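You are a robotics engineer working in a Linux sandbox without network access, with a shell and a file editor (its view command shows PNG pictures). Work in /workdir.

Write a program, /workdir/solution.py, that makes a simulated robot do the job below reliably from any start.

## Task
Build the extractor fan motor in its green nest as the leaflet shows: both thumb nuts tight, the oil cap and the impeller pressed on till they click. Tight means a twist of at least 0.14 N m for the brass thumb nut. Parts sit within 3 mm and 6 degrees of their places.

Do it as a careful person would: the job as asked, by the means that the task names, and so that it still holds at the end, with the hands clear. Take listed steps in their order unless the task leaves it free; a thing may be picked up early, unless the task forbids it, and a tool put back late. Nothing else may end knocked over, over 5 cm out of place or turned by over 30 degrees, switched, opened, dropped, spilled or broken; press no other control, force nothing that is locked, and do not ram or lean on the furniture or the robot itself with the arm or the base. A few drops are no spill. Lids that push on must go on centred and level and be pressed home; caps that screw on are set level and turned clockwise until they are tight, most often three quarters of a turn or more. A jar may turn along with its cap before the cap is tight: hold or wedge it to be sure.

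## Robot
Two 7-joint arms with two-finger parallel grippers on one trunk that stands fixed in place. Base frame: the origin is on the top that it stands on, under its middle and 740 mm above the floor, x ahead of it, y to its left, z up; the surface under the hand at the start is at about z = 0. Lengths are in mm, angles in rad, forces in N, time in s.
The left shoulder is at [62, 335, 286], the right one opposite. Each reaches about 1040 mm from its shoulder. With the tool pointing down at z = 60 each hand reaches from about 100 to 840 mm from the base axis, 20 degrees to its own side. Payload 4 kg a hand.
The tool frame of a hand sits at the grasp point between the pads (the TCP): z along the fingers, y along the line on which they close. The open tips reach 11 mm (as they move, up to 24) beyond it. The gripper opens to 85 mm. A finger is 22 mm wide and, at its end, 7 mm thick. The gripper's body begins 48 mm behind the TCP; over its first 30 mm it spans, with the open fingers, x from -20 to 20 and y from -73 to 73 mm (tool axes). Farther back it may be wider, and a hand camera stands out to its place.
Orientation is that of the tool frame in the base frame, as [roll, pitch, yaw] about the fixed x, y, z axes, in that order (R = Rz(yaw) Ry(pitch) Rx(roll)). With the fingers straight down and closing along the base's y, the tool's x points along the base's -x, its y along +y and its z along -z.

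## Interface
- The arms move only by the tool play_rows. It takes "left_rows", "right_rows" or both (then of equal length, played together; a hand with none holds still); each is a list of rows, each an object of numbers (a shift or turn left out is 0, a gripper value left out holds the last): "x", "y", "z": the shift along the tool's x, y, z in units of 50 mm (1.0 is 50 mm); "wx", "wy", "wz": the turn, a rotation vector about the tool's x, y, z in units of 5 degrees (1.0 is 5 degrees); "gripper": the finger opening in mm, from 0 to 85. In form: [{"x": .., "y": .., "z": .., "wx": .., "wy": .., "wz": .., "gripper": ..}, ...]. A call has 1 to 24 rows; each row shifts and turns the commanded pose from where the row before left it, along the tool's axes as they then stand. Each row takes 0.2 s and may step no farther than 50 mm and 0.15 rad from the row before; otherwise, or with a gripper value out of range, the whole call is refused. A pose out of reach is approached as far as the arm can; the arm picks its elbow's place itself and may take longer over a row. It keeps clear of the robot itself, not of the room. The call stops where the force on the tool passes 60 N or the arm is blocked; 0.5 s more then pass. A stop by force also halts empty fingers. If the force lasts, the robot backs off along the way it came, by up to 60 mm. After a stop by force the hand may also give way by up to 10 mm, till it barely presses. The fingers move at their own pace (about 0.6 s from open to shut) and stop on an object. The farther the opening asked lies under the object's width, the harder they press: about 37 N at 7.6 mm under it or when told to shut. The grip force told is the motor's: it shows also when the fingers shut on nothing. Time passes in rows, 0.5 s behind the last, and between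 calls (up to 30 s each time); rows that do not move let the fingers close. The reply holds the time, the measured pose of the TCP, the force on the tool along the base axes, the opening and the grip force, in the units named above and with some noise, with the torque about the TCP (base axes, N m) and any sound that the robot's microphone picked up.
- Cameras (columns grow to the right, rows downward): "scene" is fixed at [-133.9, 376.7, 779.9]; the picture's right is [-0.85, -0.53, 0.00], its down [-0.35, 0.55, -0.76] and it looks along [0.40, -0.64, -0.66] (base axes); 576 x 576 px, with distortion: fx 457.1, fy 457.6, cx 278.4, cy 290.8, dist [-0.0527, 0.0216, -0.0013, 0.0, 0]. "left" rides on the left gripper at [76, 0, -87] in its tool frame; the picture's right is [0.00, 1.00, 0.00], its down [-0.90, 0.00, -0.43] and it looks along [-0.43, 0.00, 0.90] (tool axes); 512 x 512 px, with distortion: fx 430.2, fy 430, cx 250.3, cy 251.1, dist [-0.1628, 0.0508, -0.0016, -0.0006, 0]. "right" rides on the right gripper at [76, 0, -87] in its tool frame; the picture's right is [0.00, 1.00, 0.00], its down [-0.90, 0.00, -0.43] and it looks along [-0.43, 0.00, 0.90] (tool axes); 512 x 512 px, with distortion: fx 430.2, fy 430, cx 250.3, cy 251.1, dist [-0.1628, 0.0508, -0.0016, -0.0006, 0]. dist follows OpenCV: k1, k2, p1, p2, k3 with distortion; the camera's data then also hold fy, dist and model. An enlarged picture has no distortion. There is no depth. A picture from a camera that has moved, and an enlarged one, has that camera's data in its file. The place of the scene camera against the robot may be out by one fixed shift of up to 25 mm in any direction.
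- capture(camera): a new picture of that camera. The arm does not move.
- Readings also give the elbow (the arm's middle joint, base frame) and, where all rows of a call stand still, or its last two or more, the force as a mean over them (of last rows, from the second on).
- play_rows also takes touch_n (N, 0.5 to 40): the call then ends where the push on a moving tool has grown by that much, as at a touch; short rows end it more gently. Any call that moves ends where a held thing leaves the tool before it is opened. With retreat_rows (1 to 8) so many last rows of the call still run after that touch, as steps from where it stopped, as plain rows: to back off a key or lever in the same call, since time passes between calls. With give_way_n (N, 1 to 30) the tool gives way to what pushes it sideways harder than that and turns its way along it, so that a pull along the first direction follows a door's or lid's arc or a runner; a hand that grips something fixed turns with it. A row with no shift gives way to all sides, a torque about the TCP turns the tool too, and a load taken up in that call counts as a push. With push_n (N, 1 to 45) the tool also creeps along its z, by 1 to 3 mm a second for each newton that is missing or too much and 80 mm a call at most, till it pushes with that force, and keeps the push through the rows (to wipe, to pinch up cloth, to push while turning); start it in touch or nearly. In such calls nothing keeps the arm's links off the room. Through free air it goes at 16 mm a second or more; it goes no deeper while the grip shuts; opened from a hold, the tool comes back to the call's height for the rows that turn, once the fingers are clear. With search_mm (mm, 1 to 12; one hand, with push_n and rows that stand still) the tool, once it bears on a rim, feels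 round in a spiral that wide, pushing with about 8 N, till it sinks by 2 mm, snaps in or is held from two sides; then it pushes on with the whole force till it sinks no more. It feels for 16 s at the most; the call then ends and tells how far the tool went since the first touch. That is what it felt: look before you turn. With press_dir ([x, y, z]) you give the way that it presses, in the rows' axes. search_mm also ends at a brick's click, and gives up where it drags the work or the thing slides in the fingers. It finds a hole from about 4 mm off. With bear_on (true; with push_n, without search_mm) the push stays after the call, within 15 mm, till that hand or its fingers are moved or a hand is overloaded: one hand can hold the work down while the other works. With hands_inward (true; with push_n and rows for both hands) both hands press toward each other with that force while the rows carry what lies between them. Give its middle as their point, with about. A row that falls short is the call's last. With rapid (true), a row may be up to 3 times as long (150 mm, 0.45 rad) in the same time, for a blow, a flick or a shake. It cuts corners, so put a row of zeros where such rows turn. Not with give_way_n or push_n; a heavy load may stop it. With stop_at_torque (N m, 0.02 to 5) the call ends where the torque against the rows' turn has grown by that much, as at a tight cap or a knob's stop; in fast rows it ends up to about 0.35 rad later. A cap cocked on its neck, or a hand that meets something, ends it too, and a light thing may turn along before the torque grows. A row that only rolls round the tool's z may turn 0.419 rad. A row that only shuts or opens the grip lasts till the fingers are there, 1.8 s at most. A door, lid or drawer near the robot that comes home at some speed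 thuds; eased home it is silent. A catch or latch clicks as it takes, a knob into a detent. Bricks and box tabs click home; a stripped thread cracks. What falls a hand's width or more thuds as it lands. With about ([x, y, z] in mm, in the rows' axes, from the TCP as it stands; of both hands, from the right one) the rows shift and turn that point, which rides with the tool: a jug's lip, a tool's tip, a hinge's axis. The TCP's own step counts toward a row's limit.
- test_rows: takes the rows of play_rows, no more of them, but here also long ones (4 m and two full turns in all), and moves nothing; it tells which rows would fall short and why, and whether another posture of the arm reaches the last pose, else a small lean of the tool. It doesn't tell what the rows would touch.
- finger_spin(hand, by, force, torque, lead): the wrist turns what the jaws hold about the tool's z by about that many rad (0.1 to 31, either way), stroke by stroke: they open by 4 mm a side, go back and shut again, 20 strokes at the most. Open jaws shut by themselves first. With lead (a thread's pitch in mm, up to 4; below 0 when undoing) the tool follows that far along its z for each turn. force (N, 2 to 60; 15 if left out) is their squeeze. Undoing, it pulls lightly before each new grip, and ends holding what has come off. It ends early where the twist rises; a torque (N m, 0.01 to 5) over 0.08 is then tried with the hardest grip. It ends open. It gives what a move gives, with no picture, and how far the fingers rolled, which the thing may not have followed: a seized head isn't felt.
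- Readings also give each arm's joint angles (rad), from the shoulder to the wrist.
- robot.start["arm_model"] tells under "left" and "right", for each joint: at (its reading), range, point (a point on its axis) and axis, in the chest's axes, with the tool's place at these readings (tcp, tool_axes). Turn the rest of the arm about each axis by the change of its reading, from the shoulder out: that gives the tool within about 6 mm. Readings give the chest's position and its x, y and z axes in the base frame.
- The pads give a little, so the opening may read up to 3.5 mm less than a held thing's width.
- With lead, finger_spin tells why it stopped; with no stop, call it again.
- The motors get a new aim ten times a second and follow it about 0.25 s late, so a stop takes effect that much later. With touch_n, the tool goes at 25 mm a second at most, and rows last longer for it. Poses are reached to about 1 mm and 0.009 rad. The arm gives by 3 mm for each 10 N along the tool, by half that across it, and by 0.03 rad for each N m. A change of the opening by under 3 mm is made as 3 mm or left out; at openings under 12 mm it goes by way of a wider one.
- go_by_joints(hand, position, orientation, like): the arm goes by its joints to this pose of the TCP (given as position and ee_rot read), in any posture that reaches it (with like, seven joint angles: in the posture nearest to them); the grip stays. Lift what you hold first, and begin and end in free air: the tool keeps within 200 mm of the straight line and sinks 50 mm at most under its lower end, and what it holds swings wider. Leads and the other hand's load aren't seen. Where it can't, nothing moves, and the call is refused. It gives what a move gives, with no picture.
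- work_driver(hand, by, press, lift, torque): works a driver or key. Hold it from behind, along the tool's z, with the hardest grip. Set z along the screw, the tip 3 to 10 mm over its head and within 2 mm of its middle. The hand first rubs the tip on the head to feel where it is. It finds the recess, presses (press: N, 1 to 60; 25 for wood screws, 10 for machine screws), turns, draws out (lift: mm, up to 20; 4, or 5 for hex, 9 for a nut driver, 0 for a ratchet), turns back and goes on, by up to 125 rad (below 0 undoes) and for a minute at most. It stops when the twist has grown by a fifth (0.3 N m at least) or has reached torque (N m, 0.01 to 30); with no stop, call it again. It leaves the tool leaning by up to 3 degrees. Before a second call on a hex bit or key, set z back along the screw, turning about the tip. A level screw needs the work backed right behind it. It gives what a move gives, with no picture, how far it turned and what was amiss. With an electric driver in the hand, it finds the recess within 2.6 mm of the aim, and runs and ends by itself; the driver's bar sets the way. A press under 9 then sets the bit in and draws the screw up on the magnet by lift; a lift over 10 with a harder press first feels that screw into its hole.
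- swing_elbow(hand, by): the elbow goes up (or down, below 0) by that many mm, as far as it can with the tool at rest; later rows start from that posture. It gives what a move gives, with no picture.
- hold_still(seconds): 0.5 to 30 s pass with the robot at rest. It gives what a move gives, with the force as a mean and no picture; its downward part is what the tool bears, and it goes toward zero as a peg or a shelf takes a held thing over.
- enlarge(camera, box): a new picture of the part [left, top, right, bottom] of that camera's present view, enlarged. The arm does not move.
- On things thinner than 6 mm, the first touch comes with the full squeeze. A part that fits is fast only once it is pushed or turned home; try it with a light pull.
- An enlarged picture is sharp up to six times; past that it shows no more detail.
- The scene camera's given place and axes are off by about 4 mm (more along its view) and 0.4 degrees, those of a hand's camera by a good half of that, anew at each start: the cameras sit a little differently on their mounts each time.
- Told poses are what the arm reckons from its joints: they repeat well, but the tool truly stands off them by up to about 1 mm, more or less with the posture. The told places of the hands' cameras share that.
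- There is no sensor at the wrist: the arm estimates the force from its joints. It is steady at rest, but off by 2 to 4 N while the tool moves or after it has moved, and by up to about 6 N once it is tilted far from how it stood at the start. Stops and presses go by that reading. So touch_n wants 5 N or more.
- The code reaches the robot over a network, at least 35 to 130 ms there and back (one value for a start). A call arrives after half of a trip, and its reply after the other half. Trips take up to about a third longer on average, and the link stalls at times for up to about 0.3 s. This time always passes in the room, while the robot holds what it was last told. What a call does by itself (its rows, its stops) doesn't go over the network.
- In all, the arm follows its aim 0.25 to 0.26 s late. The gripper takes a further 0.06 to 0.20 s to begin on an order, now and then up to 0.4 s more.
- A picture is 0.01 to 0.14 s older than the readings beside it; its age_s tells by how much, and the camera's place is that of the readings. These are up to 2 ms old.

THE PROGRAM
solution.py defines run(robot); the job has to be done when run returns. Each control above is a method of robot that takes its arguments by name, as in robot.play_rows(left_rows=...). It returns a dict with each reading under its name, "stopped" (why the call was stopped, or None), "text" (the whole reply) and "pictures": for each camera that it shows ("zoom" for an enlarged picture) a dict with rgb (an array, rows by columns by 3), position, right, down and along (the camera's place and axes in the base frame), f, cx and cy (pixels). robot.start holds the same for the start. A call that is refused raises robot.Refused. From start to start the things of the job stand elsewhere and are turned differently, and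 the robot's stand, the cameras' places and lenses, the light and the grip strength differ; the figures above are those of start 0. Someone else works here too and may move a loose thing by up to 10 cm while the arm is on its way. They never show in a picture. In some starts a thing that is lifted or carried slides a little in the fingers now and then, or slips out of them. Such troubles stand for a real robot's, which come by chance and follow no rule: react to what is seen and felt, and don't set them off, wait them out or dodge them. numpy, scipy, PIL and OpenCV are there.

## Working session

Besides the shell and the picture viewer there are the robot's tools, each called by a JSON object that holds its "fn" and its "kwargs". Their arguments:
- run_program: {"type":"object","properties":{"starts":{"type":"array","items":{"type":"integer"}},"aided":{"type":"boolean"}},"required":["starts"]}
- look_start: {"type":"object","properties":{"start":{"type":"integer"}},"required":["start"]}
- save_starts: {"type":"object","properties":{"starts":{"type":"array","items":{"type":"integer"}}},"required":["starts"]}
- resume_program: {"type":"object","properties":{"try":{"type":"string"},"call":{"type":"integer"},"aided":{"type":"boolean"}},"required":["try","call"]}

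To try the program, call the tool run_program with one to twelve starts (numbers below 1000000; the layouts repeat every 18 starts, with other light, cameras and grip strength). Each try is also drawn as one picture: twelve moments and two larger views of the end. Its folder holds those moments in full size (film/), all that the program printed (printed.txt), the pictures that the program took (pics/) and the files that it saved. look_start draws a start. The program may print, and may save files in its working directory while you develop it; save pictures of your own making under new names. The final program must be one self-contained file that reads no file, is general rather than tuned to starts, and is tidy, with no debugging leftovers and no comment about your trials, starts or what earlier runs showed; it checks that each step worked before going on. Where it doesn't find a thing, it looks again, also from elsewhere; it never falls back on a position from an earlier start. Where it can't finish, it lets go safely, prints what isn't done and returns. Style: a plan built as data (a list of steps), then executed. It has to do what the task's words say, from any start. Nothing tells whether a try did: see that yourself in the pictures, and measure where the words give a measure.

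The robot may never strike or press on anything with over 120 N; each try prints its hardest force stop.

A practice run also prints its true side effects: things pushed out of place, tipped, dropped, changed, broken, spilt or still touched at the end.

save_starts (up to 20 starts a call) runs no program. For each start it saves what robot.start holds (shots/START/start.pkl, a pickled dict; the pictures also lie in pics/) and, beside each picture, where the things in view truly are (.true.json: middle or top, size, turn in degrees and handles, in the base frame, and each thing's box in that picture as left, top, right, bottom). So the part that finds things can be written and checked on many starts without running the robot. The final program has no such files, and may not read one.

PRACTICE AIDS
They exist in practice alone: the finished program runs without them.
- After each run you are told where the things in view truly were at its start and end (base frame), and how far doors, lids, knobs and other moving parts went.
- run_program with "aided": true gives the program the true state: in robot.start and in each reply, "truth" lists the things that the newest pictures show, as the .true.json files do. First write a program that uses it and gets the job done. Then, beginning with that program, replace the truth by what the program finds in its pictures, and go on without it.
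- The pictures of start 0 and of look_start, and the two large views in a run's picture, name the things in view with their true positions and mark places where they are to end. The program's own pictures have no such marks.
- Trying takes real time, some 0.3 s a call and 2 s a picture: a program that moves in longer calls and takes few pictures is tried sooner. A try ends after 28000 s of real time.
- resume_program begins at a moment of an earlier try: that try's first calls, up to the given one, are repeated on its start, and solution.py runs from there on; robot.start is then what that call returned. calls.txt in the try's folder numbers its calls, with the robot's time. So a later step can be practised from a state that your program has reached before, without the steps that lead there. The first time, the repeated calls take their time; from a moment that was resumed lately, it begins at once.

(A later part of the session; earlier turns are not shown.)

```bash
cd /workdir && cat src/00_head.py src/10_geometry.py src/20_parts.py
```

```text
"""Builds the extractor fan motor in its green nest, step by step as the leaflet shows."""
import itertools
import math
from contextlib import suppress
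from dataclasses import dataclass
from functools import cached_property, lru_cache

import cv2
import numpy as np
from scipy.spatial import KDTree
from scipy.spatial.transform import Rotation


# ---------------------------------------------------------------- geometry

UP = np.array([0.0, 0.0, 1.0])


def unit(v):
    v = np.asarray(v, float)
    return v / np.maximum(np.linalg.norm(v, axis=-1, keepdims=True), 1e-9)


def wrap(angle, period=2 * math.pi):
    return (angle + period / 2) % period - period / 2


def turn(vector):
    return Rotation.from_rotvec(vector).as_matrix()


def turn_of(matrix):
    return Rotation.from_matrix(matrix).as_rotvec()


def about_y(angle):
    c, s = math.cos(angle), math.sin(angle)
    return np.array([[c, 0, s], [0, 1, 0], [-s, 0, c]])


def about_z(angle):
    c, s = math.cos(angle), math.sin(angle)
    return np.array([[c, -s, 0], [s, c, 0], [0, 0, 1]])


def swing(a, b):
    """The shortest turn that takes direction a to direction b."""
    axis = np.cross(a, b)
    if np.linalg.norm(axis) < 1e-6 and np.dot(a, b) < 0:
        axis = np.cross(a, [1.0, 0.3, 0.1])
    return turn(unit(axis) * math.acos(np.clip(np.dot(a, b), -1, 1)))


def all_round(count):
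    """Directions spread evenly over the sphere."""
    z, angle = np.linspace(1, -1, count), np.arange(count) * math.pi * (3 - math.sqrt(5))
    return np.column_stack([np.sqrt(1 - z * z) * np.cos(angle), np.sqrt(1 - z * z) * np.sin(angle), z])


class Pose:
    """A place p (mm) and axes R."""

    def __init__(self, p=(0, 0, 0), R=None):
        self.p = np.array(p, float)
        self.R = np.eye(3) if R is None else R

    def __matmul__(self, other):
        return Pose(self.R @ other.p + self.p, self.R @ other.R)

    def __call__(self, points):
        return np.asarray(points, float) @ self.R.T + self.p

    def inverse(self):
        back = np.linalg.inv(self.R)
        return Pose(-back @ self.p, back)

    def shifted(self, by):
        return Pose(self.p + by, self.R)

    def raised(self, by):
        return self.shifted(UP * by)

    @property
    def yaw(self):
        level = swing(self.R[:, 2], UP) @ self.R
        return math.atan2(level[1, 0], level[0, 0])

    @property
    def tilt(self):
        return math.acos(np.clip(self.R[2, 2], -1, 1))


def standing(x, y, z=0.0, yaw=0.0):
    return Pose((x, y, z), about_z(yaw))


# ---------------------------------------------------------------- solids

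def line_samples(a, b, pitch):
    a, b = np.array(a, float), np.array(b, float)
    n = max(1, round(np.linalg.norm(b - a) / pitch))
    share = (np.arange(n) + 0.5)[:, None] / n
    return np.hstack([a + share * (b - a), np.tile(unit(b - a), (n, 1))])


class Region:
    """A flat figure with a quick test for points well inside it."""

    def __init__(self, outline):
        self.outline = np.array(outline, float)
        self.grain = max(0.04, np.ptp(self.outline, axis=0).max() / 1500)
        self.origin = self.outline.min(0) - 3 * self.grain

    @cached_property
    def mask(self):
        corners = (self.outline - self.origin) / self.grain
        mask = np.zeros(corners.max(0).astype(int)[::-1] + 5, np.uint8)
        cv2.fillPoly(mask, [np.round(corners * 16).astype(np.int32)], 1, shift=4)
        return cv2.erode(mask, np.ones((5, 5), np.uint8)) > 0

    def holds(self, a, b):
        i = np.clip((a - self.origin[0]) / self.grain + 0.5, 0, self.mask.shape[1] - 1)
        j = np.clip((b - self.origin[1]) / self.grain + 0.5, 0, self.mask.shape[0] - 1)
        return self.mask[j.astype(int), i.astype(int)]


class Lathe:
    """A turned solid, given by its (radius, height) profile; plain lists corners that show no edge."""

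    def __init__(self, profile, x=0.0, y=0.0, plain=()):
        self.profile, self.centre, self.plain = np.array(profile, float), np.array([x, y, 0.0]), plain
        r, z = self.profile.T
        self.low = self.centre + [-r.max(), -r.max(), z.min()]
        self.high = self.centre + [r.max(), r.max(), z.max()]
        self.region = Region(np.where(self.profile[:, :1] == 0, self.profile - [1, 0], self.profile))

    def holds(self, points):
        d = points - self.centre
        return self.region.holds(np.hypot(d[:, 0], d[:, 1]), d[:, 2])

    def edges(self, pitch):
        found = []
        for k, (r, z) in enumerate(self.profile):
            if r > 0 and k not in self.plain:
                a = np.linspace(0, 2 * math.pi, max(8, round(2 * math.pi * r / pitch)), endpoint=False)
                c, s = np.cos(a), np.sin(a)
                found.append(np.column_stack([r * c, r * s, z + 0 * a, -s, c, 0 * a]) + [*self.centre, 0, 0, 0])
        return found

    def outlines(self, eye, pitch):
        """The lines along which the round walls turn away from the eye."""
        found = []
        d = eye - self.centre
        for (r, z0), (r1, z1) in zip(self.profile, self.profile[1:]):
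            if r > 0 and r == r1 and z1 > z0 and math.hypot(d[0], d[1]) > 1.2 * r:
                for side in (-1, 1):
                    a = math.atan2(d[1], d[0]) + side * math.acos(r / math.hypot(d[0], d[1]))
                    foot = self.centre + [r * math.cos(a), r * math.sin(a), 0]
                    found.append(line_samples(foot + UP * z0, foot + UP * z1, pitch))
        return found


class Roller:
    """A round bar along x, of which only the outline shows."""

    def __init__(self, half_length, y, z, radius):
        self.centre, self.radius = np.array([0.0, y, z]), radius
        self.low, self.high = (self.centre + side * np.array([half_length, radius, radius]) for side in (-1, 1))

    def holds(self, points):
        d = points - self.centre
        return (np.abs(d[:, 0]) < self.high[0]) & (np.hypot(d[:, 1], d[:, 2]) < self.radius - 0.08)

    def edges(self, pitch):
        return []

    def outlines(self, eye, pitch):
        aside = self.radius * unit(np.cross(eye - self.centre, (1, 0, 0)))
        end = self.high * (1, 0, 0)
        return [line_samples(middle - end, middle + end, pitch) for middle in (self.centre + aside, self.centre - aside)]


class Prism:
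    """A flat outline drawn up from z0 to z1."""

    def __init__(self, outline, z0, z1, uprights=True):
        self.region, self.uprights = Region(outline), uprights
        self.low = np.append(self.region.outline.min(0), z0)
        self.high = np.append(self.region.outline.max(0), z1)

    def holds(self, points):
        between = (points[:, 2] > self.low[2] + 0.08) & (points[:, 2] < self.high[2] - 0.08)
        return between & self.region.holds(points[:, 0], points[:, 1])

    def edges(self, pitch):
        found, corners = [], self.region.outline
        for a, b in zip(corners, np.roll(corners, -1, 0)):
            found += [line_samples([*a, z], [*b, z], pitch) for z in (self.low[2], self.high[2])]
            if self.uprights:
                found.append(line_samples([*a, self.low[2]], [*a, self.high[2]], pitch))
        return found

    def outlines(self, eye, pitch):
        return []


def box(x0, x1, y0, y1, z0, z1, uprights=True):
    return Prism([(x0, y0), (x1, y0), (x1, y1), (x0, y1)], z0, z1, uprights)


def mirrored(half):
    """A whole outline from its half at x > 0."""
    return list(half) + [(-x, y) for x, y in half[::-1]]


class Shape:
    """Solids less hollows. It knows which of its edges an eye can see.

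    lines are further edges; cores are solids that hide things but show no edges; screens hide other things only.
    """

    def __init__(self, solids, hollows=(), lines=(), cores=(), screens=(), pitch=1.0):
        self.solids, self.hollows, self.lines, self.pitch = list(solids), list(hollows), lines, pitch
        self.bulk = self.solids + list(cores)
        ends = np.reshape(lines, (-1, 3))
        self.low = np.vstack([s.low for s in self.bulk] + [ends]).min(0)
        self.high = np.vstack([s.high for s in self.bulk] + [ends]).max(0)
        self.middle = (self.low + self.high) / 2
        self.cover = Shape(self.bulk + list(screens)) if screens else self

    def holds(self, points):
        inside = np.zeros(len(points), bool)
        for solid in self.bulk:
            inside |= solid.holds(points)
        for hollow in self.hollows:
            inside &= ~hollow.holds(points)
        return inside

    @cached_property
    def edges(self):
        found = [e for s in self.solids + self.hollows for e in s.edges(self.pitch)]
        return np.vstack(found + [line_samples(a, b, self.pitch) for a, b in self.lines])

    @cached_property
    def lumps(self):
        """Point sets whose convex hulls make up the shape, roughly."""
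        lumps = [np.vstack(edges)[:, :3] for solid in self.bulk if (edges := solid.edges(3.0))]
        return lumps + ([np.reshape(self.lines, (-1, 3))] if self.lines else [])

    @cached_property
    def cloud(self):
        """Points on the edges and through the inside, for keeping clear of the shape."""
        inner = [np.stack(np.meshgrid(*(np.linspace(a + 0.2, b - 0.2, 1 + math.ceil((b - a) / 6))
                                        for a, b in zip(s.low, s.high))), -1).reshape(-1, 3) for s in self.bulk]
        grid = np.vstack(inner)
        points = np.vstack([grid[self.holds(grid)], self.samples(np.array([1e3, 0, 0]))[:, :3]])
        return points[np.unique(np.round(points / 1.8), axis=0, return_index=True)[1]]

    def samples(self, eye):
        """Rows of (point, direction) on the edges and outlines, hidden ones too."""
        return np.vstack([self.edges] + [e for s in self.solids for e in s.outlines(eye, self.pitch)])

    def showing(self, eye):
        """The samples that the shape itself does not hide."""
        samples = self.samples(eye)
        return samples[~self.hides(samples[:, :3], eye) & ~self.holds(samples[:, :3])]

    def hides(self, points, eye):
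        rays = eye - points
        length = np.linalg.norm(rays, axis=1)
        rays = rays / length[:, None] + 1e-9
        hidden = np.zeros(len(points), bool)
        for solid in self.bulk:
            a, b = (solid.low - points) / rays, (solid.high - points) / rays
            enter = np.maximum(np.minimum(a, b).max(1), 0.3)
            leave = np.minimum(np.maximum(a, b).min(1), length)
            hit = np.flatnonzero((leave > enter) & ~hidden)
            if len(hit):
                steps = np.linspace(0.01, 0.98, 14) ** 1.5
                t = enter[hit, None] + steps * (leave - enter)[hit, None]
                probes = (points[hit, None] + t[..., None] * rays[hit, None]).reshape(-1, 3)
                inside = solid.holds(probes)
                for hollow in self.hollows:
                    inside &= ~hollow.holds(probes)
                hidden[hit] = inside.reshape(len(hit), -1).any(1)
        return hidden
# ---------------------------------------------------------------- the parts
# Each part's origin lies at its foot, on its axis. The nest's x runs along the studs, its y toward the posts.

STUD_X, STUD_TOP, SHAFT_TOP = 32.0, 71.0, 95.0


def nest_shape():
    solids = [box(-67.75, 67.75, -34.8, 59.65, 1.2, 8, uprights=False)]
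    pocket = [(22.3, -15.25), (46.1, -15.25), (46.1, 15.25), (22.3, 15.25),
              (22.3, 9.5), (41, 9.5), (41, -9.5), (22.3, -9.5)]
    bolt = [(4.4 * math.sin(k * math.pi / 3), 4.4 * math.cos(k * math.pi / 3)) for k in range(6)]
    for side in (-1, 1):
        solids.append(Lathe([(0, 10), (4.95, 10), (4.95, 34.7), (0, 34.7)], side * 33, 36, plain=(1,)))
        solids.append(Prism([(side * x, y) for x, y in pocket], 10, 17.5))
        solids += [Prism(np.add(bolt, (side * 58, y)), 10, 12.5) for y in (-25, 50)]
    return Shape(solids, pitch=1.8)


def bracket_shape():
    solids = [Lathe([(6.4, 3), (8.85, 3), (8.85, 11.8), (7.3, 11.8), (6.4, 10.7)])]
    for side in (-1, 1):
        solids += [box(side * 8.6, side * 39.85, -8.8, 8.8, 0.1, 9, uprights=False),
                   Lathe([(0, 9), (6.92, 9), (6.92, 24.9), (6.23, 25.9), (0, 25.9)], side * STUD_X),
                   Lathe([(0, 25.9), (2.4, 25.9), (2.4, 69.6), (1.5, STUD_TOP), (0, STUD_TOP)], side * STUD_X, plain=(2,))]
    return Shape(solids, cores=[box(-9, 9, -8.8, 8.8, 0, 3)], pitch=1.2)


def core_shape():
    half = [(36.3, -20), (39, -17), (39, 42.6), (36.3, 45), (21, 45),
            (21, 40), (27, 40), (27, 30), (21, 30), (21, 20)]
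    holes = [Lathe([(0, -0.4), (r, -0.4), (r, 0), (r, 16), (r, 16.4), (0, 16.4)], x, plain=(1, 4))
             for r, x in ((14.5, 0), (2.83, STUD_X), (2.83, -STUD_X))]
    return Shape([Prism(mirrored(half), 0, 16)], holes, pitch=1.5)


def coil_shape():
    solids = [Roller(14, y, z, 4) for y in (-7.7, 7.7) for z in (6.4, 27.8)]
    for side in (-1, 1):
        solids += [box(side * 18.26, side * 20.12, -12.6, 12.6, 0.3, 33.8),
                   box(side * 20.12, side * 26.27, -4.25, 4.25, 9.8, 23.2),
                   box(side * 17.95, side * 18.9, 15, 24.7, 14.5, 19, uprights=False)]
    return Shape(solids, cores=[box(-17, 17, -11, 11, 6, 28), box(-17, 17, -8, 8, 3, 31)], pitch=1.2)


def rotor_shape():
    return Shape([Lathe([(0, 0), (2, 0), (3, 1), (3, 17), (0, 17)], plain=(1, 3)),
                  Lathe([(0, 17), (11.5, 17), (13.05, 18.3), (13.05, 20), (13.95, 20), (13.95, 36), (13.05, 36),
                         (13.05, 37.7), (11.5, 39), (0, 39)], plain=(3, 6)),
                  Lathe([(0, 39), (3, 39), (3, 94), (2, SHAFT_TOP), (0, SHAFT_TOP)])])


def bridge_shape():
    solids = [Lathe([(6.4, 14), (11.82, 14), (11.82, 27), (7.32, 27), (6.4, 26)])]
    for side in (-1, 1):
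        solids += [Lathe([(2.95, 0), (7.9, 0), (7.9, 19), (2.95, 19)], side * STUD_X),
                   box(side * 9, side * 28, -6.55, 6.55, 11.8, 18.6, uprights=False)]
    return Shape(solids)


def impeller_shape():
    blade = np.array([(7.3, -3.5, 1.6), (22.1, -10.5, 1.6), (32.1, -14.2, 1.9), (41.15, -9, 4.1), (42.2, 0, 6.5),
                      (40.95, 10, 9.1), (32.7, 14.5, 11), (24.3, 12.4, 11.5), (7.2, 3.75, 11.2)])
    blades = [blade @ about_z(k * 2 * math.pi / 5).T for k in range(5)]
    hub = Lathe([(0, 0), (9, 0), (9, 12.7), (9, 22.4), (7.5, 24), (0, 24)], plain=(1,))
    return Shape([hub], lines=[pair for b in blades for pair in zip(b, b[1:])],
                 screens=[Prism(b[:, :2], 2, 11) for b in blades])


def ring_shape(*profile, plain=()):
    return Shape([Lathe(profile, plain=plain)], pitch=0.7)


@dataclass(eq=False)
class Grip:
    """Pads close on a width round point, along across (None: any way square to the axis); tips go bite beyond it."""
    point: tuple
    width: float
    bite: float
    across: tuple = None
    soft: bool = False

    @property
    def shut(self):
        """The opening to ask for: a firm grip, or a light one on a soft thing."""
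        return max(0.0, self.width - (3 if self.soft else 8))


@dataclass
class Tint:
    """Ranges of a colour against the table's: hue in degrees (0 is red, 90 yellow), the others as logarithms."""
    hue: tuple
    strength: tuple
    brightness: tuple

    def matches(self, red, green, blue):
        colour = math.degrees(math.atan2(green - blue, red - green)), math.hypot(green - blue, red - green), green
        return all(low <= value <= high for value, (low, high) in zip(colour, (self.hue, self.strength, self.brightness)))


@dataclass(eq=False)
class Kind:
    """folds counts the like positions round the axis (0: round); rests are the tilts at which it can lie by itself;
    brass marks points whose colour tells the front from the back."""
    name: str
    shape: Shape
    folds: int
    tint: Tint
    grips: tuple = ()
    rests: tuple = (0,)
    count: int = 1
    brass: list = None

    @property
    def size(self):
        return np.linalg.norm(self.shape.high - self.shape.low)

    def resting(self, fall):
        axes = turn([fall, 0, 0])
        middle = axes @ self.shape.middle
        return Pose((-middle[0], -middle[1], -(self.shape.edges[:, :3] @ axes[2]).min()) if fall else (0, 0, 0), axes)


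GREY = Tint((-180, 180), (0, 0.13), (-0.8, 0.6))
SIDE, OVER = math.pi / 2, math.pi
X, Y, Z = (1, 0, 0), (0, 1, 0), (0, 0, 1)

NEST = Kind('nest', nest_shape(), 1, Tint((135, 180), (0.12, 0.7), (-1, 0)))
BLOCK = Kind('rotor block', Shape([box(-25, 25, -25, 25, 0, 20)], pitch=1.5), 4, Tint((35, 62), (0.2, 0.6), (-0.7, 0.1)))
BRACKET = Kind('studded bracket', bracket_shape(), 2, GREY,
               (Grip((0, 0, 6), 17.9, 4, Y), Grip((STUD_X, 0, 19), 13.9, 6), Grip((-STUD_X, 0, 19), 13.9, 6),
                Grip((0, 0, 5), 79.8, 3.5, X)), (0, 1.68))
CORE = Kind('stator core', core_shape(), 1, GREY,
            (Grip((0, 0, 9), 40, 6, Y), Grip((0, 10, 9), 78, 6, X), Grip((0, 5, 8), 16, 8, Z)))
COIL = Kind('field coil', coil_shape(), 1, Tint((-160, -85), (0.16, 1.1), (-1.3, 0.2)),
            (Grip((0, 0, 29), 40.1, 4.8, X), Grip((0, 0, 17), 52.5, 5, X), Grip((0, 0, 20), 23.6, 8, Y), Grip((0, 0, 17), 30, 6, Z)),
            (0, SIDE), brass=[(x, y, 18) for x in (-18.5, 18.5) for y in (19, 21, 23)])
ROTOR = Kind('rotor', rotor_shape(), 0, GREY, (Grip((0, 0, 62), 6, 10), Grip((0, 0, 28), 28, 6)), (SIDE,))
BRIDGE = Kind('bridge bracket', bridge_shape(), 2, GREY,
              (Grip((0, 0, 21.5), 23.6, 5.5), Grip((0, 0, 11), 79.7, 5, X), Grip((0, 0, 20.5), 13, 4, Z)), (0, SIDE, OVER))
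IMPELLER = Kind('impeller', impeller_shape(), 5, GREY, (Grip((0, 0, 18), 18, 4.5),), (0, OVER))
BUSH = Kind('bronze bush', ring_shape((3.25, 0), (5.1, 0), (6.1, 1), (6.1, 9.1), (9, 9.1), (9, 16.65),
                                      (8.73, 17), (4.46, 17), (3.25, 15.8)),
            0, Tint((35, 64), (0.25, 1), (-0.9, 0.5)),
            (Grip((0, 0, 13.4), 17.9, 3.0), Grip((0, 0, 5), 12.2, 3), Grip((0, 0, 8.5), 17, 5, Z)), (0, SIDE, 1.22, OVER), 2)
SPACER = Kind('shaft spacer', ring_shape((3.35, 0), (5.75, 0), (6.02, 0.2), (6.02, 9.65), (5.75, 10), (4.17, 10), (3.35, 9.15)),
              0, Tint((-20, 22), (0.25, 1.5), (-1.8, -0.2)),
              (Grip((0, 0, 6), 12, 4), Grip((0, 0, 5), 10, 4, Z)), (0, SIDE))
FELT = Kind('felt ring', ring_shape((3.45, 0), (8.6, 0), (8.83, 0.2), (8.83, 7.55), (8.58, 8), (4.28, 8), (3.45, 7.1)),
            0, Tint((40, 125), (0.03, 0.2), (-0.15, 0.5)),
            (Grip((0, 0, 4.5), 17.6, 2.8, soft=True), Grip((0, 0, 4), 8, 5, Z, soft=True)), (0, SIDE))
NUT = Kind('thumb nut', ring_shape((2.9, 0), (6, 0), (6, 8), (10.06, 8.2), (10.06, 19), (9.97, 19), (9.97, 19.6),
                                   (9.71, 20), (3.15, 20), (2.9, 19.5), plain=(4, 5)),
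           0, Tint((64, 98), (0.22, 1.1), (-0.7, 0.7)),
           (Grip((0, 0, 15), 20, 4.5), Grip((0, 0, 4), 12, 3), Grip((0, 0, 10), 20, 5, Z)), (0, SIDE, OVER), 2)
CAP = Kind('oil cap', ring_shape((9.3, 0), (12.5, 0), (12.5, 18.7), (12.24, 19), (3.95, 19), (3.7, 18.7),
                                 (3.7, 17.3), (9.3, 17.3)),
           0, Tint((-180, 180), (0, 0.13), (-1.8, -0.4)),
           (Grip((0, 0, 12.5), 24.8, 5.5), Grip((0, 0, 9.5), 19, 6, Z)), (0, SIDE, OVER))
SHAFT_END = Kind('shaft end', Shape([Lathe([(0, 80), (3, 80), (3, 94), (2, SHAFT_TOP), (0, SHAFT_TOP)], plain=(1,))], pitch=0.3), 0, GREY)
KINDS = (NEST, BLOCK, CORE, IMPELLER, COIL, BRACKET, BRIDGE, ROTOR, CAP, NUT, BUSH, FELT, SPACER)


# ---------------------------------------------------------------- the gripper, in tool axes
# Blocks are (x0, x1, y0, y1, z0, z1).

BODY = [(-20, 20, -45, 45, -78, -48), (-53, 100, -40, 40, -120, -76), (-48, 86, -48, 48, -175, -120),
        (-50, 50, -60, 60, -360, -175)]


def tip_reach(opening):
    """How far the finger tips stand out beyond the TCP."""
    return 24.3 - 57.15 + math.sqrt(57.15 ** 2 - (opening / 2 - 5.9) ** 2)


def finger_blocks(narrow, wide):
    """The room that the pads, their backs, the knuckles and the links take between two openings."""
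    a, b, far, near = narrow / 2, wide / 2, tip_reach(narrow), tip_reach(wide)
    one = [(-11, 11, a, b + 7, near - 37.5, far), (-8, 8, a + 6, b + 13.5, near - 45, far - 6.5),
           (-17.5, 17.5, a, b + 18, near - 56, far - 39), (-13.5, 13.5, a + 14, b + 33, near - 62, far - 43),
           (-20, 20, min(a, 8), max(b + 33, 62), -80, far - 56)]
    return one + [(x0, x1, -y1, -y0, z0, z1) for x0, x1, y0, y1, z0, z1 in one]


@lru_cache(maxsize=32)
def fingers_shape(opening):
    grown = np.array(finger_blocks(opening, opening)) + 0.5 * np.array([-1, 1, -1, 1, -1, 1])
    return Shape([box(*block) for block in grown])


def pads_shape(opening):
    """The edges of the two pads that the hand's own camera sees."""
    tip, lines = tip_reach(opening), []
    for side in (-1, 1):
        face, seam, back = (side * (opening / 2 + d) for d in (0.2, 1.75, 6.87))
        root = tip - 37.55
        lines += [((11, back, root + 1), (11, back, tip - 5)), ((11, seam, root + 1), (11, seam, tip - 5)),
                  ((11, seam, root), (11, back, root)), ((10, seam, root), (7, seam, root)),
                  ((-11, face, tip - 5), (-11, face, root + 4)), ((-7, face, tip), (7, face, tip))]
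    return Shape([], lines=lines, pitch=0.6)
```

```bash
cd /workdir && cat src/30_vision.py && sed -n 1,200p src/35_finding.py
```

```text
# ---------------------------------------------------------------- seeing

class View:
    """One picture with its camera. covers lists the (shape, pose) pairs that stand in the way."""

    def __init__(self, picture, mount=Pose(), covers=()):
        u, _, v = np.linalg.svd(np.column_stack([picture[k] for k in ('right', 'down', 'along')]))
        self.camera = Pose(picture['position'], u @ v) @ mount
        self.f, self.centre = picture['f'], np.array([picture['cx'], picture['cy']])
        self.rgb, self.covers = picture['rgb'], list(covers)
        self.size = np.array(self.rgb.shape[1::-1])

    @cached_property
    def light(self):
        return cv2.GaussianBlur(np.log(self.rgb.astype(np.float32) + 20), (0, 0), 0.8)

    @cached_property
    def sharp(self):
        """Where the picture has sharp edges, which shadows and grain have not."""
        detail = self.light - cv2.GaussianBlur(self.light, (0, 0), 2.5)
        lines = np.linalg.norm(cv2.GaussianBlur(edge_field(detail), (0, 0), 1.5), axis=2) > 0.2
        _, patches, sizes, _ = cv2.connectedComponentsWithStats(lines.astype(np.uint8))
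        return cv2.dilate((lines & (sizes[patches, cv2.CC_STAT_AREA] > 30)).astype(np.uint8), disc(2))

    @cached_property
    def bare(self):
        """Where the picture may show the bare table."""
        off = self.light - np.median(self.light[::4, ::4][self.sharp[::4, ::4] == 0], axis=0)
        return (self.sharp == 0) & (np.ptp(off, axis=2) < 0.13) & (off[..., 1] > -0.7)

    def project(self, points):
        local = (points - self.camera.p) @ self.camera.R
        return self.centre + self.f * local[..., :2] / np.maximum(local[..., 2:], 1)

    def shows(self, points, border=4):
        pixels = self.project(points)
        return ((pixels > border) & (pixels < self.size - 1 - border)).all(-1)

    def ground(self, pixel, z=0.0):
        """Where the ray through a pixel meets the height z."""
        ray = self.camera.R @ np.append((np.asarray(pixel) - self.centre) / self.f, 1)
        return self.camera.p + ray * (z - self.camera.p[2]) / min(ray[2], -1e-3)

    def pixel_size(self, point):
        return (point - self.camera.p) @ self.camera.R[:, 2] / self.f

    def visible(self, bodies, covers=()):
        """The edge points of some (shape, pose) pairs that the picture should show, and their directions."""
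        points, directions = [], []
        for shape, pose in bodies:
            samples = shape.samples(pose.inverse()(self.camera.p))
            points.append(pose(samples[:, :3]))
            directions.append(samples[:, 3:] @ pose.R.T)
        points, directions = np.vstack(points), np.vstack(directions)
        keep = np.flatnonzero(self.shows(points))
        for shape, pose in [*bodies, *((shape.cover, pose) for shape, pose in [*covers, *self.covers])]:
            local = pose.inverse()
            inside = local(points[keep])
            keep = keep[~shape.hides(inside, local(self.camera.p)) & ~shape.holds(inside)]
        return points[keep], directions[keep]

    def unexplained(self, bodies):
        """An image that is 0 along the edges of the bodies and 1 elsewhere."""
        image = np.ones(self.rgb.shape[:2], np.float32)
        for point in self.visible(bodies)[0] if bodies else ():
            cv2.circle(image, np.round(self.project(point)).astype(int).tolist(), round(1.2 / self.pixel_size(point)), 0, -1)
        return image

    def silhouette(self, shape, pose):
        """A mask of the picture's part that the shape's solids take up."""
        mask = np.zeros(self.rgb.shape[:2], np.uint8)
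        for points in shape.lumps:
            cv2.fillConvexPoly(mask, cv2.convexHull(np.round(self.project(pose(points))).astype(np.int32)), 1)
        return mask

    def colour(self, shape, pose):
        """A thing's colour against the bare table around it; None if it does not stand on bare table."""
        inside, size = self.silhouette(shape, pose), self.pixel_size(pose.p)
        left, top, width, height = cv2.boundingRect(inside)
        rim = int(25 / size)
        near = np.s_[max(0, top - rim):top + height + rim, max(0, left - rim):left + width + rim]
        inside, light = inside[near], self.light[near]
        away = cv2.distanceTransform(1 - inside, cv2.DIST_L2, 3) * size
        own, ring = cv2.erode(inside, disc(1)) > 0, (away > 5) & (away < 25)
        around = ring & self.bare[near]
        if own.sum() < 10 or around.sum() <= 0.25 * ring.sum():
            return None
        return np.median(light[own], axis=0) - np.median(light[around], axis=0)

    def normals(self, points, directions):
        pixels = self.project(points)
        along = unit(self.project(points + 0.1 * directions) - pixels)
        return pixels, np.column_stack([-along[:, 1], along[:, 0]])

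    def nearest_edges(self, points, directions, reach):
        """For each model point: how far across (px) the picture's edge lies, how sure that is, and the normal."""
        pixels, normals = self.normals(points, directions)
        along = normals[:, ::-1] * [1, -1]
        steps = np.arange(-int(2.5 * reach + 3), int(2.5 * reach + 3) + 1.0)
        strips = []
        for k in (-2, 0, 2):
            grid = (pixels[:, None] + steps[:, None] * normals[:, None] + k * along[:, None]).astype(np.float32)
            strips.append(cv2.remap(self.light, grid, None, cv2.INTER_LINEAR, borderMode=cv2.BORDER_REPLICATE))
        profile = sum(strips) / 3
        slope = np.linalg.norm(profile[:, 2:] - profile[:, :-2], axis=2)
        lengthwise = np.linalg.norm(strips[2] - strips[0], axis=2)[:, 2:-2] / 2
        before, here, after = slope[:, :-2], slope[:, 1:-1], slope[:, 2:]
        peak = (here > before) & (here >= after)
        where = steps[2:-2] + peak * 0.5 * (before - after) / np.where(peak, before - 2 * here + after, 1)
        strength = here ** 2 / (here ** 2 + 0.06 ** 2 + (3 * lengthwise) ** 2)
        weight = peak * strength * np.exp(-where ** 2 / (2 * reach ** 2))
        total = weight.sum(1)
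        return (weight * where).sum(1) / (total + 1e-9), weight.max(1), normals

    def lock(self, points, directions, span):
        """The shift in the picture (px, up to span mm) that best lays the model's edges on the picture's."""
        size = self.pixel_size(points.mean(0))
        shrink = max(1.0, 0.3 / size)
        light = cv2.resize(self.light, None, fx=1 / shrink, fy=1 / shrink, interpolation=cv2.INTER_AREA)
        field = cv2.GaussianBlur(edge_field(light), (0, 0), 0.8)
        pixels, normals = self.normals(points, directions)
        pixels = (pixels + 0.5) / shrink - 0.5
        r = int(span / size / shrink) + 1
        field = cv2.copyMakeBorder(field, r, r + 2, r, r + 2, cv2.BORDER_CONSTANT)
        pattern = np.zeros((light.shape[0] + 2, light.shape[1] + 2, 2), np.float32)
        i, j = np.round(pixels).astype(int).T
        np.add.at(pattern, (j, i), doubled(normals))
        scores = cv2.matchTemplate(field, pattern, cv2.TM_CCORR)
        return (np.array(cv2.minMaxLoc(scores)[3]) - r) * shrink


def disc(radius):
    return cv2.getStructuringElement(cv2.MORPH_ELLIPSE, (2 * radius + 1, 2 * radius + 1))


def doubled(normals):
    """Directions as vectors of twice their angle, so that opposite ones are alike."""
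    x, y = normals[..., 0], normals[..., 1]
    return np.stack([x * x - y * y, 2 * x * y], -1)


def edge_field(light):
    """Per pixel: the doubled direction of the edge there, of length 0 (none) to 1 (clear)."""
    dx, dy = (cv2.Sobel(light, cv2.CV_32F, *order, scale=0.25) for order in ((1, 0), (0, 1)))
    xx, yy, xy = (dx * dx).sum(2), (dy * dy).sum(2), (dx * dy).sum(2)
    return np.dstack([xx - yy, 2 * xy]) / (xx + yy + 0.07 ** 2)[..., None]


@dataclass
class Fit:
    pose: Pose
    score: float
    points: int = 0

    @property
    def evidence(self):
        """Grows with the edges that are found, and shrinks with those that are not."""
        return (self.score - 0.3) * self.points


def best(fits):
    return max(fits, key=lambda found: found.score)


def fit(bodies, pose, views, slack, tilt, spin, covers=(), span=0.0, pivot=None, rough=False):
    """Lays a model on the edges in the views, starting from pose and kept near it.

    bodies is a shape, or (shape, pose) pairs that move as one. slack (mm along the base axes),
    tilt and spin (rad) tell how far off the start may be; span (mm) first searches that far sideways,
    and a rough start is first drawn to edges farther off.
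    The score is the share of the model's edges that the pictures show.
    """
    bodies = [(bodies, Pose())] if isinstance(bodies, Shape) else bodies
    pivot = bodies[0][0].middle if pivot is None else np.array(pivot, float)
    stiffness = np.diag(1 / np.array([*np.broadcast_to(slack, 3), tilt, tilt, spin], float) ** 2)
    start = pose

    def edges():
        found = [(v, *v.visible([(s, pose @ p) for s, p in bodies], covers)) for v in views]
        local = pose.inverse()
        return [(v, local(points), directions @ pose.R) for v, points, directions in found if len(points) > 15]

    def step(rows):
        moved = np.append(pose(pivot) - start(pivot), turn_of(pose.R @ start.R.T))
        matrix, pull = stiffness.copy(), -stiffness @ moved
        for view, points, normals, offsets, weights in rows:
            local = (points - view.camera.p) @ view.camera.R
            across = np.column_stack([normals, -(normals * local[:, :2]).sum(1) / local[:, 2]])
            across = across @ view.camera.R.T * view.f / local[:, 2:]
            jacobian = np.hstack([across, np.cross(points - pose(pivot), across)])
            matrix += jacobian.T @ (jacobian * weights[:, None])
            pull += jacobian.T @ (weights * offsets)
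        change = np.linalg.solve(matrix, pull)
        R = turn(change[3:]) @ pose.R
        return Pose(pose(pivot) + change[:3] - R @ pivot, R)

    seen = edges()
    if not seen:
        return Fit(pose, 0.0)
    if span:
        marks = [(v, points.mean(0), v.lock(pose(points), directions @ pose.R.T, span)) for v, points, directions in seen]
        for _ in range(3):
            pose = step([(view, np.tile(pose(mark), (2, 1)), np.eye(2),
                          shift + view.project(start(mark)) - view.project(pose(mark)), np.ones(2))
                         for view, mark, shift in marks])
    for reaches in [(12, 12, 9, 9, 6, 6)] * rough + [(4, 4, 3, 3, 2), (2, 1.5, 1.5, 1, 1, 1)]:
        seen = edges()
        for reach in reaches:
            rows = []
            for view, points, directions in seen:
                wide = max(1.0, reach * min(1.0, 0.25 / view.pixel_size(pose(pivot))))
                offsets, sure, normals = view.nearest_edges(pose(points), directions @ pose.R.T, wide)
                weights = sure / (sure + 0.3) * min(1, 250 / len(points)) / (0.5 + wide ** 2)
                rows.append((view, pose(points), normals, offsets, weights))
            pose = step(rows)
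    sure = [view.nearest_edges(pose(points), directions @ pose.R.T, 1.3)[1] for view, points, directions in seen]
    return Fit(pose, float(np.concatenate(sure).mean()), sum(map(len, sure))) if sure else Fit(pose, 0.0)


# ---------------------------------------------------------------- finding things on the table

@dataclass(eq=False)
class Thing:
    """A doubtful thing needs a closer look before it is taken."""
    kind: Kind
    pose: Pose
    doubtful: bool = False

    @property
    def body(self):
        return self.kind.shape, self.pose

    @property
    def middle(self):
        return self.pose(self.kind.shape.middle)

    @property
    def cloud(self):
        return self.pose(self.kind.shape.cloud)

    def overlaps(self, other):
        """Whether the two would have to run through each other."""
        if np.linalg.norm(self.middle - other.middle) > 140:
            return False
        mine, theirs = self.cloud, other.cloud
        if other.kind is NEST:
            return other.kind.shape.holds(other.pose.inverse()(mine[mine[:, 2] > 10])).sum() > 0.05 * len(mine)
        outline = cv2.convexHull(theirs[:, :2].astype(np.float32))
        return cv2.pointPolygonTest(outline, tuple(self.middle[:2]), True) > (-8 if other.kind is self.kind else 0)

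    def sunk_in(self, other):
        """The share of it that would lie inside the other."""
        return other.kind.shape.holds(other.pose.inverse()(self.cloud)).mean()

    def resembles(self, pose):
        """Whether a pose is much the same as its own."""
        turned = self.pose.R.T @ pose.R
        angle = np.linalg.norm(turn_of(turned)) if self.kind.folds else math.acos(np.clip(turned[2, 2], -1, 1))
        return angle < 0.38 and np.linalg.norm(pose(self.kind.shape.middle) - self.middle) < 6

    def nudged(self):
        """Its pose shifted or turned a little, every way."""
        pivot, axes = Pose(self.middle, self.pose.R), [*np.eye(3), *-np.eye(3)]
        nudges = [Pose(2.5 * axis) for axis in axes] + [Pose(R=turn(0.16 * axis)) for axis in axes]
        return [pivot @ nudge @ pivot.inverse() @ self.pose for nudge in nudges]

    def views_of(self, views, share=0.6):
        """The views, three at most, that show the most of it."""
        shown = [(view.shows(self.cloud[::5]).mean(), view) for view in views]
        return [view for part, view in sorted(shown, key=lambda pair: -pair[0])[:3] if part >= share]

    def has_its_colour(self, views):
        """Judged by the views together or, as metal may glare, by the darkest; None if they can't tell."""
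        colours = [colour for view in views if (colour := view.colour(*self.body)) is not None]
        if not colours:
            return None
        return any(self.kind.tint.matches(*colour) for colour in (np.median(colours, axis=0), min(colours, key=sum)))

    def right_way_round(self, views):
        """Its pose, or the pose half a turn on, whichever has the brass where the views show it."""
        def brassiness(pose):
            total = 0.0
            for view in views:
                pixels = view.project(pose(self.kind.brass)).astype(np.float32)[None]
                near = disc(math.ceil(1.2 / view.pixel_size(pose.p)))
                yellow = cv2.dilate(view.light[..., 0] - view.light[..., 2], near)
                total += cv2.remap(yellow, pixels, None, cv2.INTER_LINEAR, borderMode=cv2.BORDER_REPLICATE).sum()
            return total

        if self.kind.brass is None or self.pose.tilt > 0.3:
            return self.pose
        return max(self.pose, self.pose @ standing(0, 0, 0, math.pi), key=brassiness)


@lru_cache(maxsize=None)
def template(kind, fall):
    """Some of the level edges that show from above when the thing rests in that way: points and headings."""
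    rest, shape, found = kind.resting(fall), kind.shape, []
    for k in range(3):
        samples = shape.showing(rest.inverse()(about_z(0.4 + k * 2.1) @ [150, 0, 420]))
        found.append(np.hstack([rest(samples[:, :3]), samples[:, 3:] @ rest.R.T]))
    found = np.vstack(found)
    found = found[np.abs(found[:, 5]) < 0.6]
    found = found[np.random.default_rng(0).permutation(len(found))[:90]]
    return found[:, :3], np.arctan2(found[:, 4], found[:, 3])


class Plan:
    """A view's edges as if its camera looked straight down, less those of known bodies. Rows run along x."""

    def __init__(self, view, grain, blur, known=()):
        outline = np.array([view.ground(pixel * view.size)[:2] for pixel in np.ndindex(2, 2)])
        self.eye, self.grain, self.low, self.high = view.camera.p, grain, outline.min(0), outline.max(0)
        x, y = np.meshgrid(*(np.arange(a, b, grain) for a, b in zip(self.low, self.high)), indexing='ij')
        pixels = view.project(np.dstack([x, y, 0 * x])).astype(np.float32)
        light, wanted = (cv2.remap(image, pixels, None, cv2.INTER_LINEAR, borderMode=cv2.BORDER_REPLICATE)
                         for image in (view.light, view.unexplained(known)))
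        wanted *= ((pixels > 2) & (pixels < view.size - 3)).all(-1)
        field = np.dstack([edge_field(light), np.ones(x.shape, np.float32)]) * wanted[..., None]
        self.field = cv2.GaussianBlur(field, (0, 0), blur / grain)

    def at_height(self, z, origin, cell, cells):
        """The edges on a grid, if they all lay at that height; the third channel tells where the view counts."""
        scale = self.eye[2] / (self.eye[2] - z)
        shift = (self.eye[:2] + (origin - self.eye[:2]) * scale - self.low) / self.grain
        step = scale * cell / self.grain
        return cv2.warpAffine(self.field, np.array([[step, 0, shift[1]], [0, step, shift[0]]]), cells[::-1],
                              flags=cv2.INTER_LINEAR | cv2.WARP_INVERSE_MAP)


class Chart:
    """The plans of many views laid over each other, for finding things that rest on the table in known ways."""
    CELL, LEVEL, RIM = 1.5, 4.0, 64

    def __init__(self, views):
        self.views, self.plans, self.layers = views, [Plan(view, 0.75, 0.9) for view in views], {}
        corners = np.array([corner for plan in self.plans for corner in (plan.low, plan.high)])
        self.origin = corners.min(0) - self.RIM * self.CELL
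        self.cells = (np.ptp(corners, axis=0) / self.CELL).astype(int) + 2 * self.RIM

    def layer(self, level):
        if level not in self.layers:
            total = sum(plan.at_height(level * self.LEVEL, self.origin, self.CELL, self.cells) for plan in self.plans)
            self.layers[level] = [total[..., k] / np.maximum(total[..., 2], 1) for k in (0, 1)]
        return self.layers[level]

    def proposals(self, kind, fall, number=50):
        """The poses at which the thing's level edges lie best on the chart's."""
        points, headings = template(kind, fall)
        folds = kind.folds if fall in (0, OVER) else 1
        turns = math.ceil(2 * math.pi * np.linalg.norm(points[:, :2], axis=1).mean() / 3.5 / folds) if folds else 1
        yaws = np.arange(turns) * 2 * math.pi / max(folds, 1) / turns
        h, w = self.cells - 2 * self.RIM
        top, top_yaw = np.zeros((h, w), np.float32), np.zeros((h, w), np.float32)
        for yaw in yaws:
            total = np.zeros((h, w), np.float32)
            cells = np.round((points @ about_z(yaw).T) / [self.CELL, self.CELL, self.LEVEL]).astype(int)
            for (i, j, level), heading in zip(cells + [self.RIM, self.RIM, 0], 2 * (headings + yaw)):
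                for field, share in zip(self.layer(level), (math.cos(heading), -math.sin(heading))):
                    cv2.scaleAdd(field[i:i + h, j:j + w], share, total, total)
            top_yaw[total > top] = yaw
            top = np.maximum(top, total)
        peaks = np.argwhere((top == cv2.dilate(top, np.ones((9, 9), np.uint8))) & (top > 0.03 * len(points)))
        peaks = peaks[np.argsort(-top[tuple(peaks.T)])[:number]]
        return [standing(*(self.origin + (peak + self.RIM) * self.CELL), 0, top_yaw[tuple(peak)]) @ kind.resting(fall)
                for peak in peaks]


ASPECTS = all_round(180)
LOGGING = []


@lru_cache(maxsize=None)
def aspect(kind, index):
    """Some of the edge samples that show from one of the ASPECTS, about the middle, and how many there are in all."""
    samples = kind.shape.showing(kind.shape.middle + 450 * ASPECTS[index])
    chosen = samples[np.random.default_rng(0).permutation(len(samples))[:48]]
    return chosen[:, :3] - kind.shape.middle, chosen[:, 3:], len(samples)


def attitudes(kind):
    """Axes for all the ways in which a thing can be turned, some 15 degrees apart."""
    if not kind.folds:
        return [swing(UP, axis) for axis in ASPECTS]
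    ups = [up for up in ASPECTS if math.atan2(up[1], up[0]) % (2 * math.pi) <= 2 * math.pi / kind.folds]
    return [about_z(k * math.pi / 12) @ swing(up, UP) for up in ups for k in range(24)]


def sweep(kind, views, known, centre, reach, highest):
    """Likely poses, in any attitude, of a thing within reach of a place and with its foot no higher than highest."""
    cell = max(0.8, kind.size / 48)
    n, rim = 2 * round(reach / cell) + 1, math.ceil(0.7 * kind.size / cell)
    origin = centre[:2] - (n // 2 + rim) * cell
    heights = np.arange(0, highest + kind.size / 2 + 5 * cell, 4 * cell)
    stacks = []
    for view in views:
        plan = Plan(view, 0.3, 0.8 * cell, known)
        stack = np.array([plan.at_height(z, origin, cell, (n + 2 * rim,) * 2)[..., :2] for z in heights])
        stack /= np.linalg.norm(stack, axis=-1, keepdims=True) + 0.3 / cell
        stacks.append(np.moveaxis(stack, -1, 0).copy())
    found = []
    for axes in attitudes(kind):
        foot = -((kind.shape.cloud - kind.shape.middle) @ axes[2]).min()
        first = round(foot / (4 * cell))
        levels = np.s_[first:first + 1 + math.ceil(highest / (4 * cell))]
        total = np.zeros((len(heights[levels]), n, n), np.float32)
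        for view, stack in zip(views, stacks):
            eye = view.camera.p - [*centre[:2], foot + highest / 2]
            points, directions, count = aspect(kind, int(np.argmax(ASPECTS @ (eye @ axes))))
            points, directions = points @ axes.T, directions @ axes.T
            cast = (points[:, :2] * eye[2] - eye[:2] * points[:, 2:]) / (eye[2] - points[:, 2:])
            headings = math.sqrt(count) * doubled(unit(directions[:, :2] * eye[2] - eye[:2] * directions[:, 2:]))
            for (i, j), heading in zip(np.round(cast / cell).astype(int) + rim, (headings * (1, -1)).tolist()):
                for field, share in zip(stack, heading):
                    total += share * field[levels, i:i + n, j:j + n]
        k, i, j = np.unravel_index(total.argmax(), total.shape)
        middle = np.array([*(origin + np.add((i, j), rim) * cell), foot + k * 4 * cell])
```

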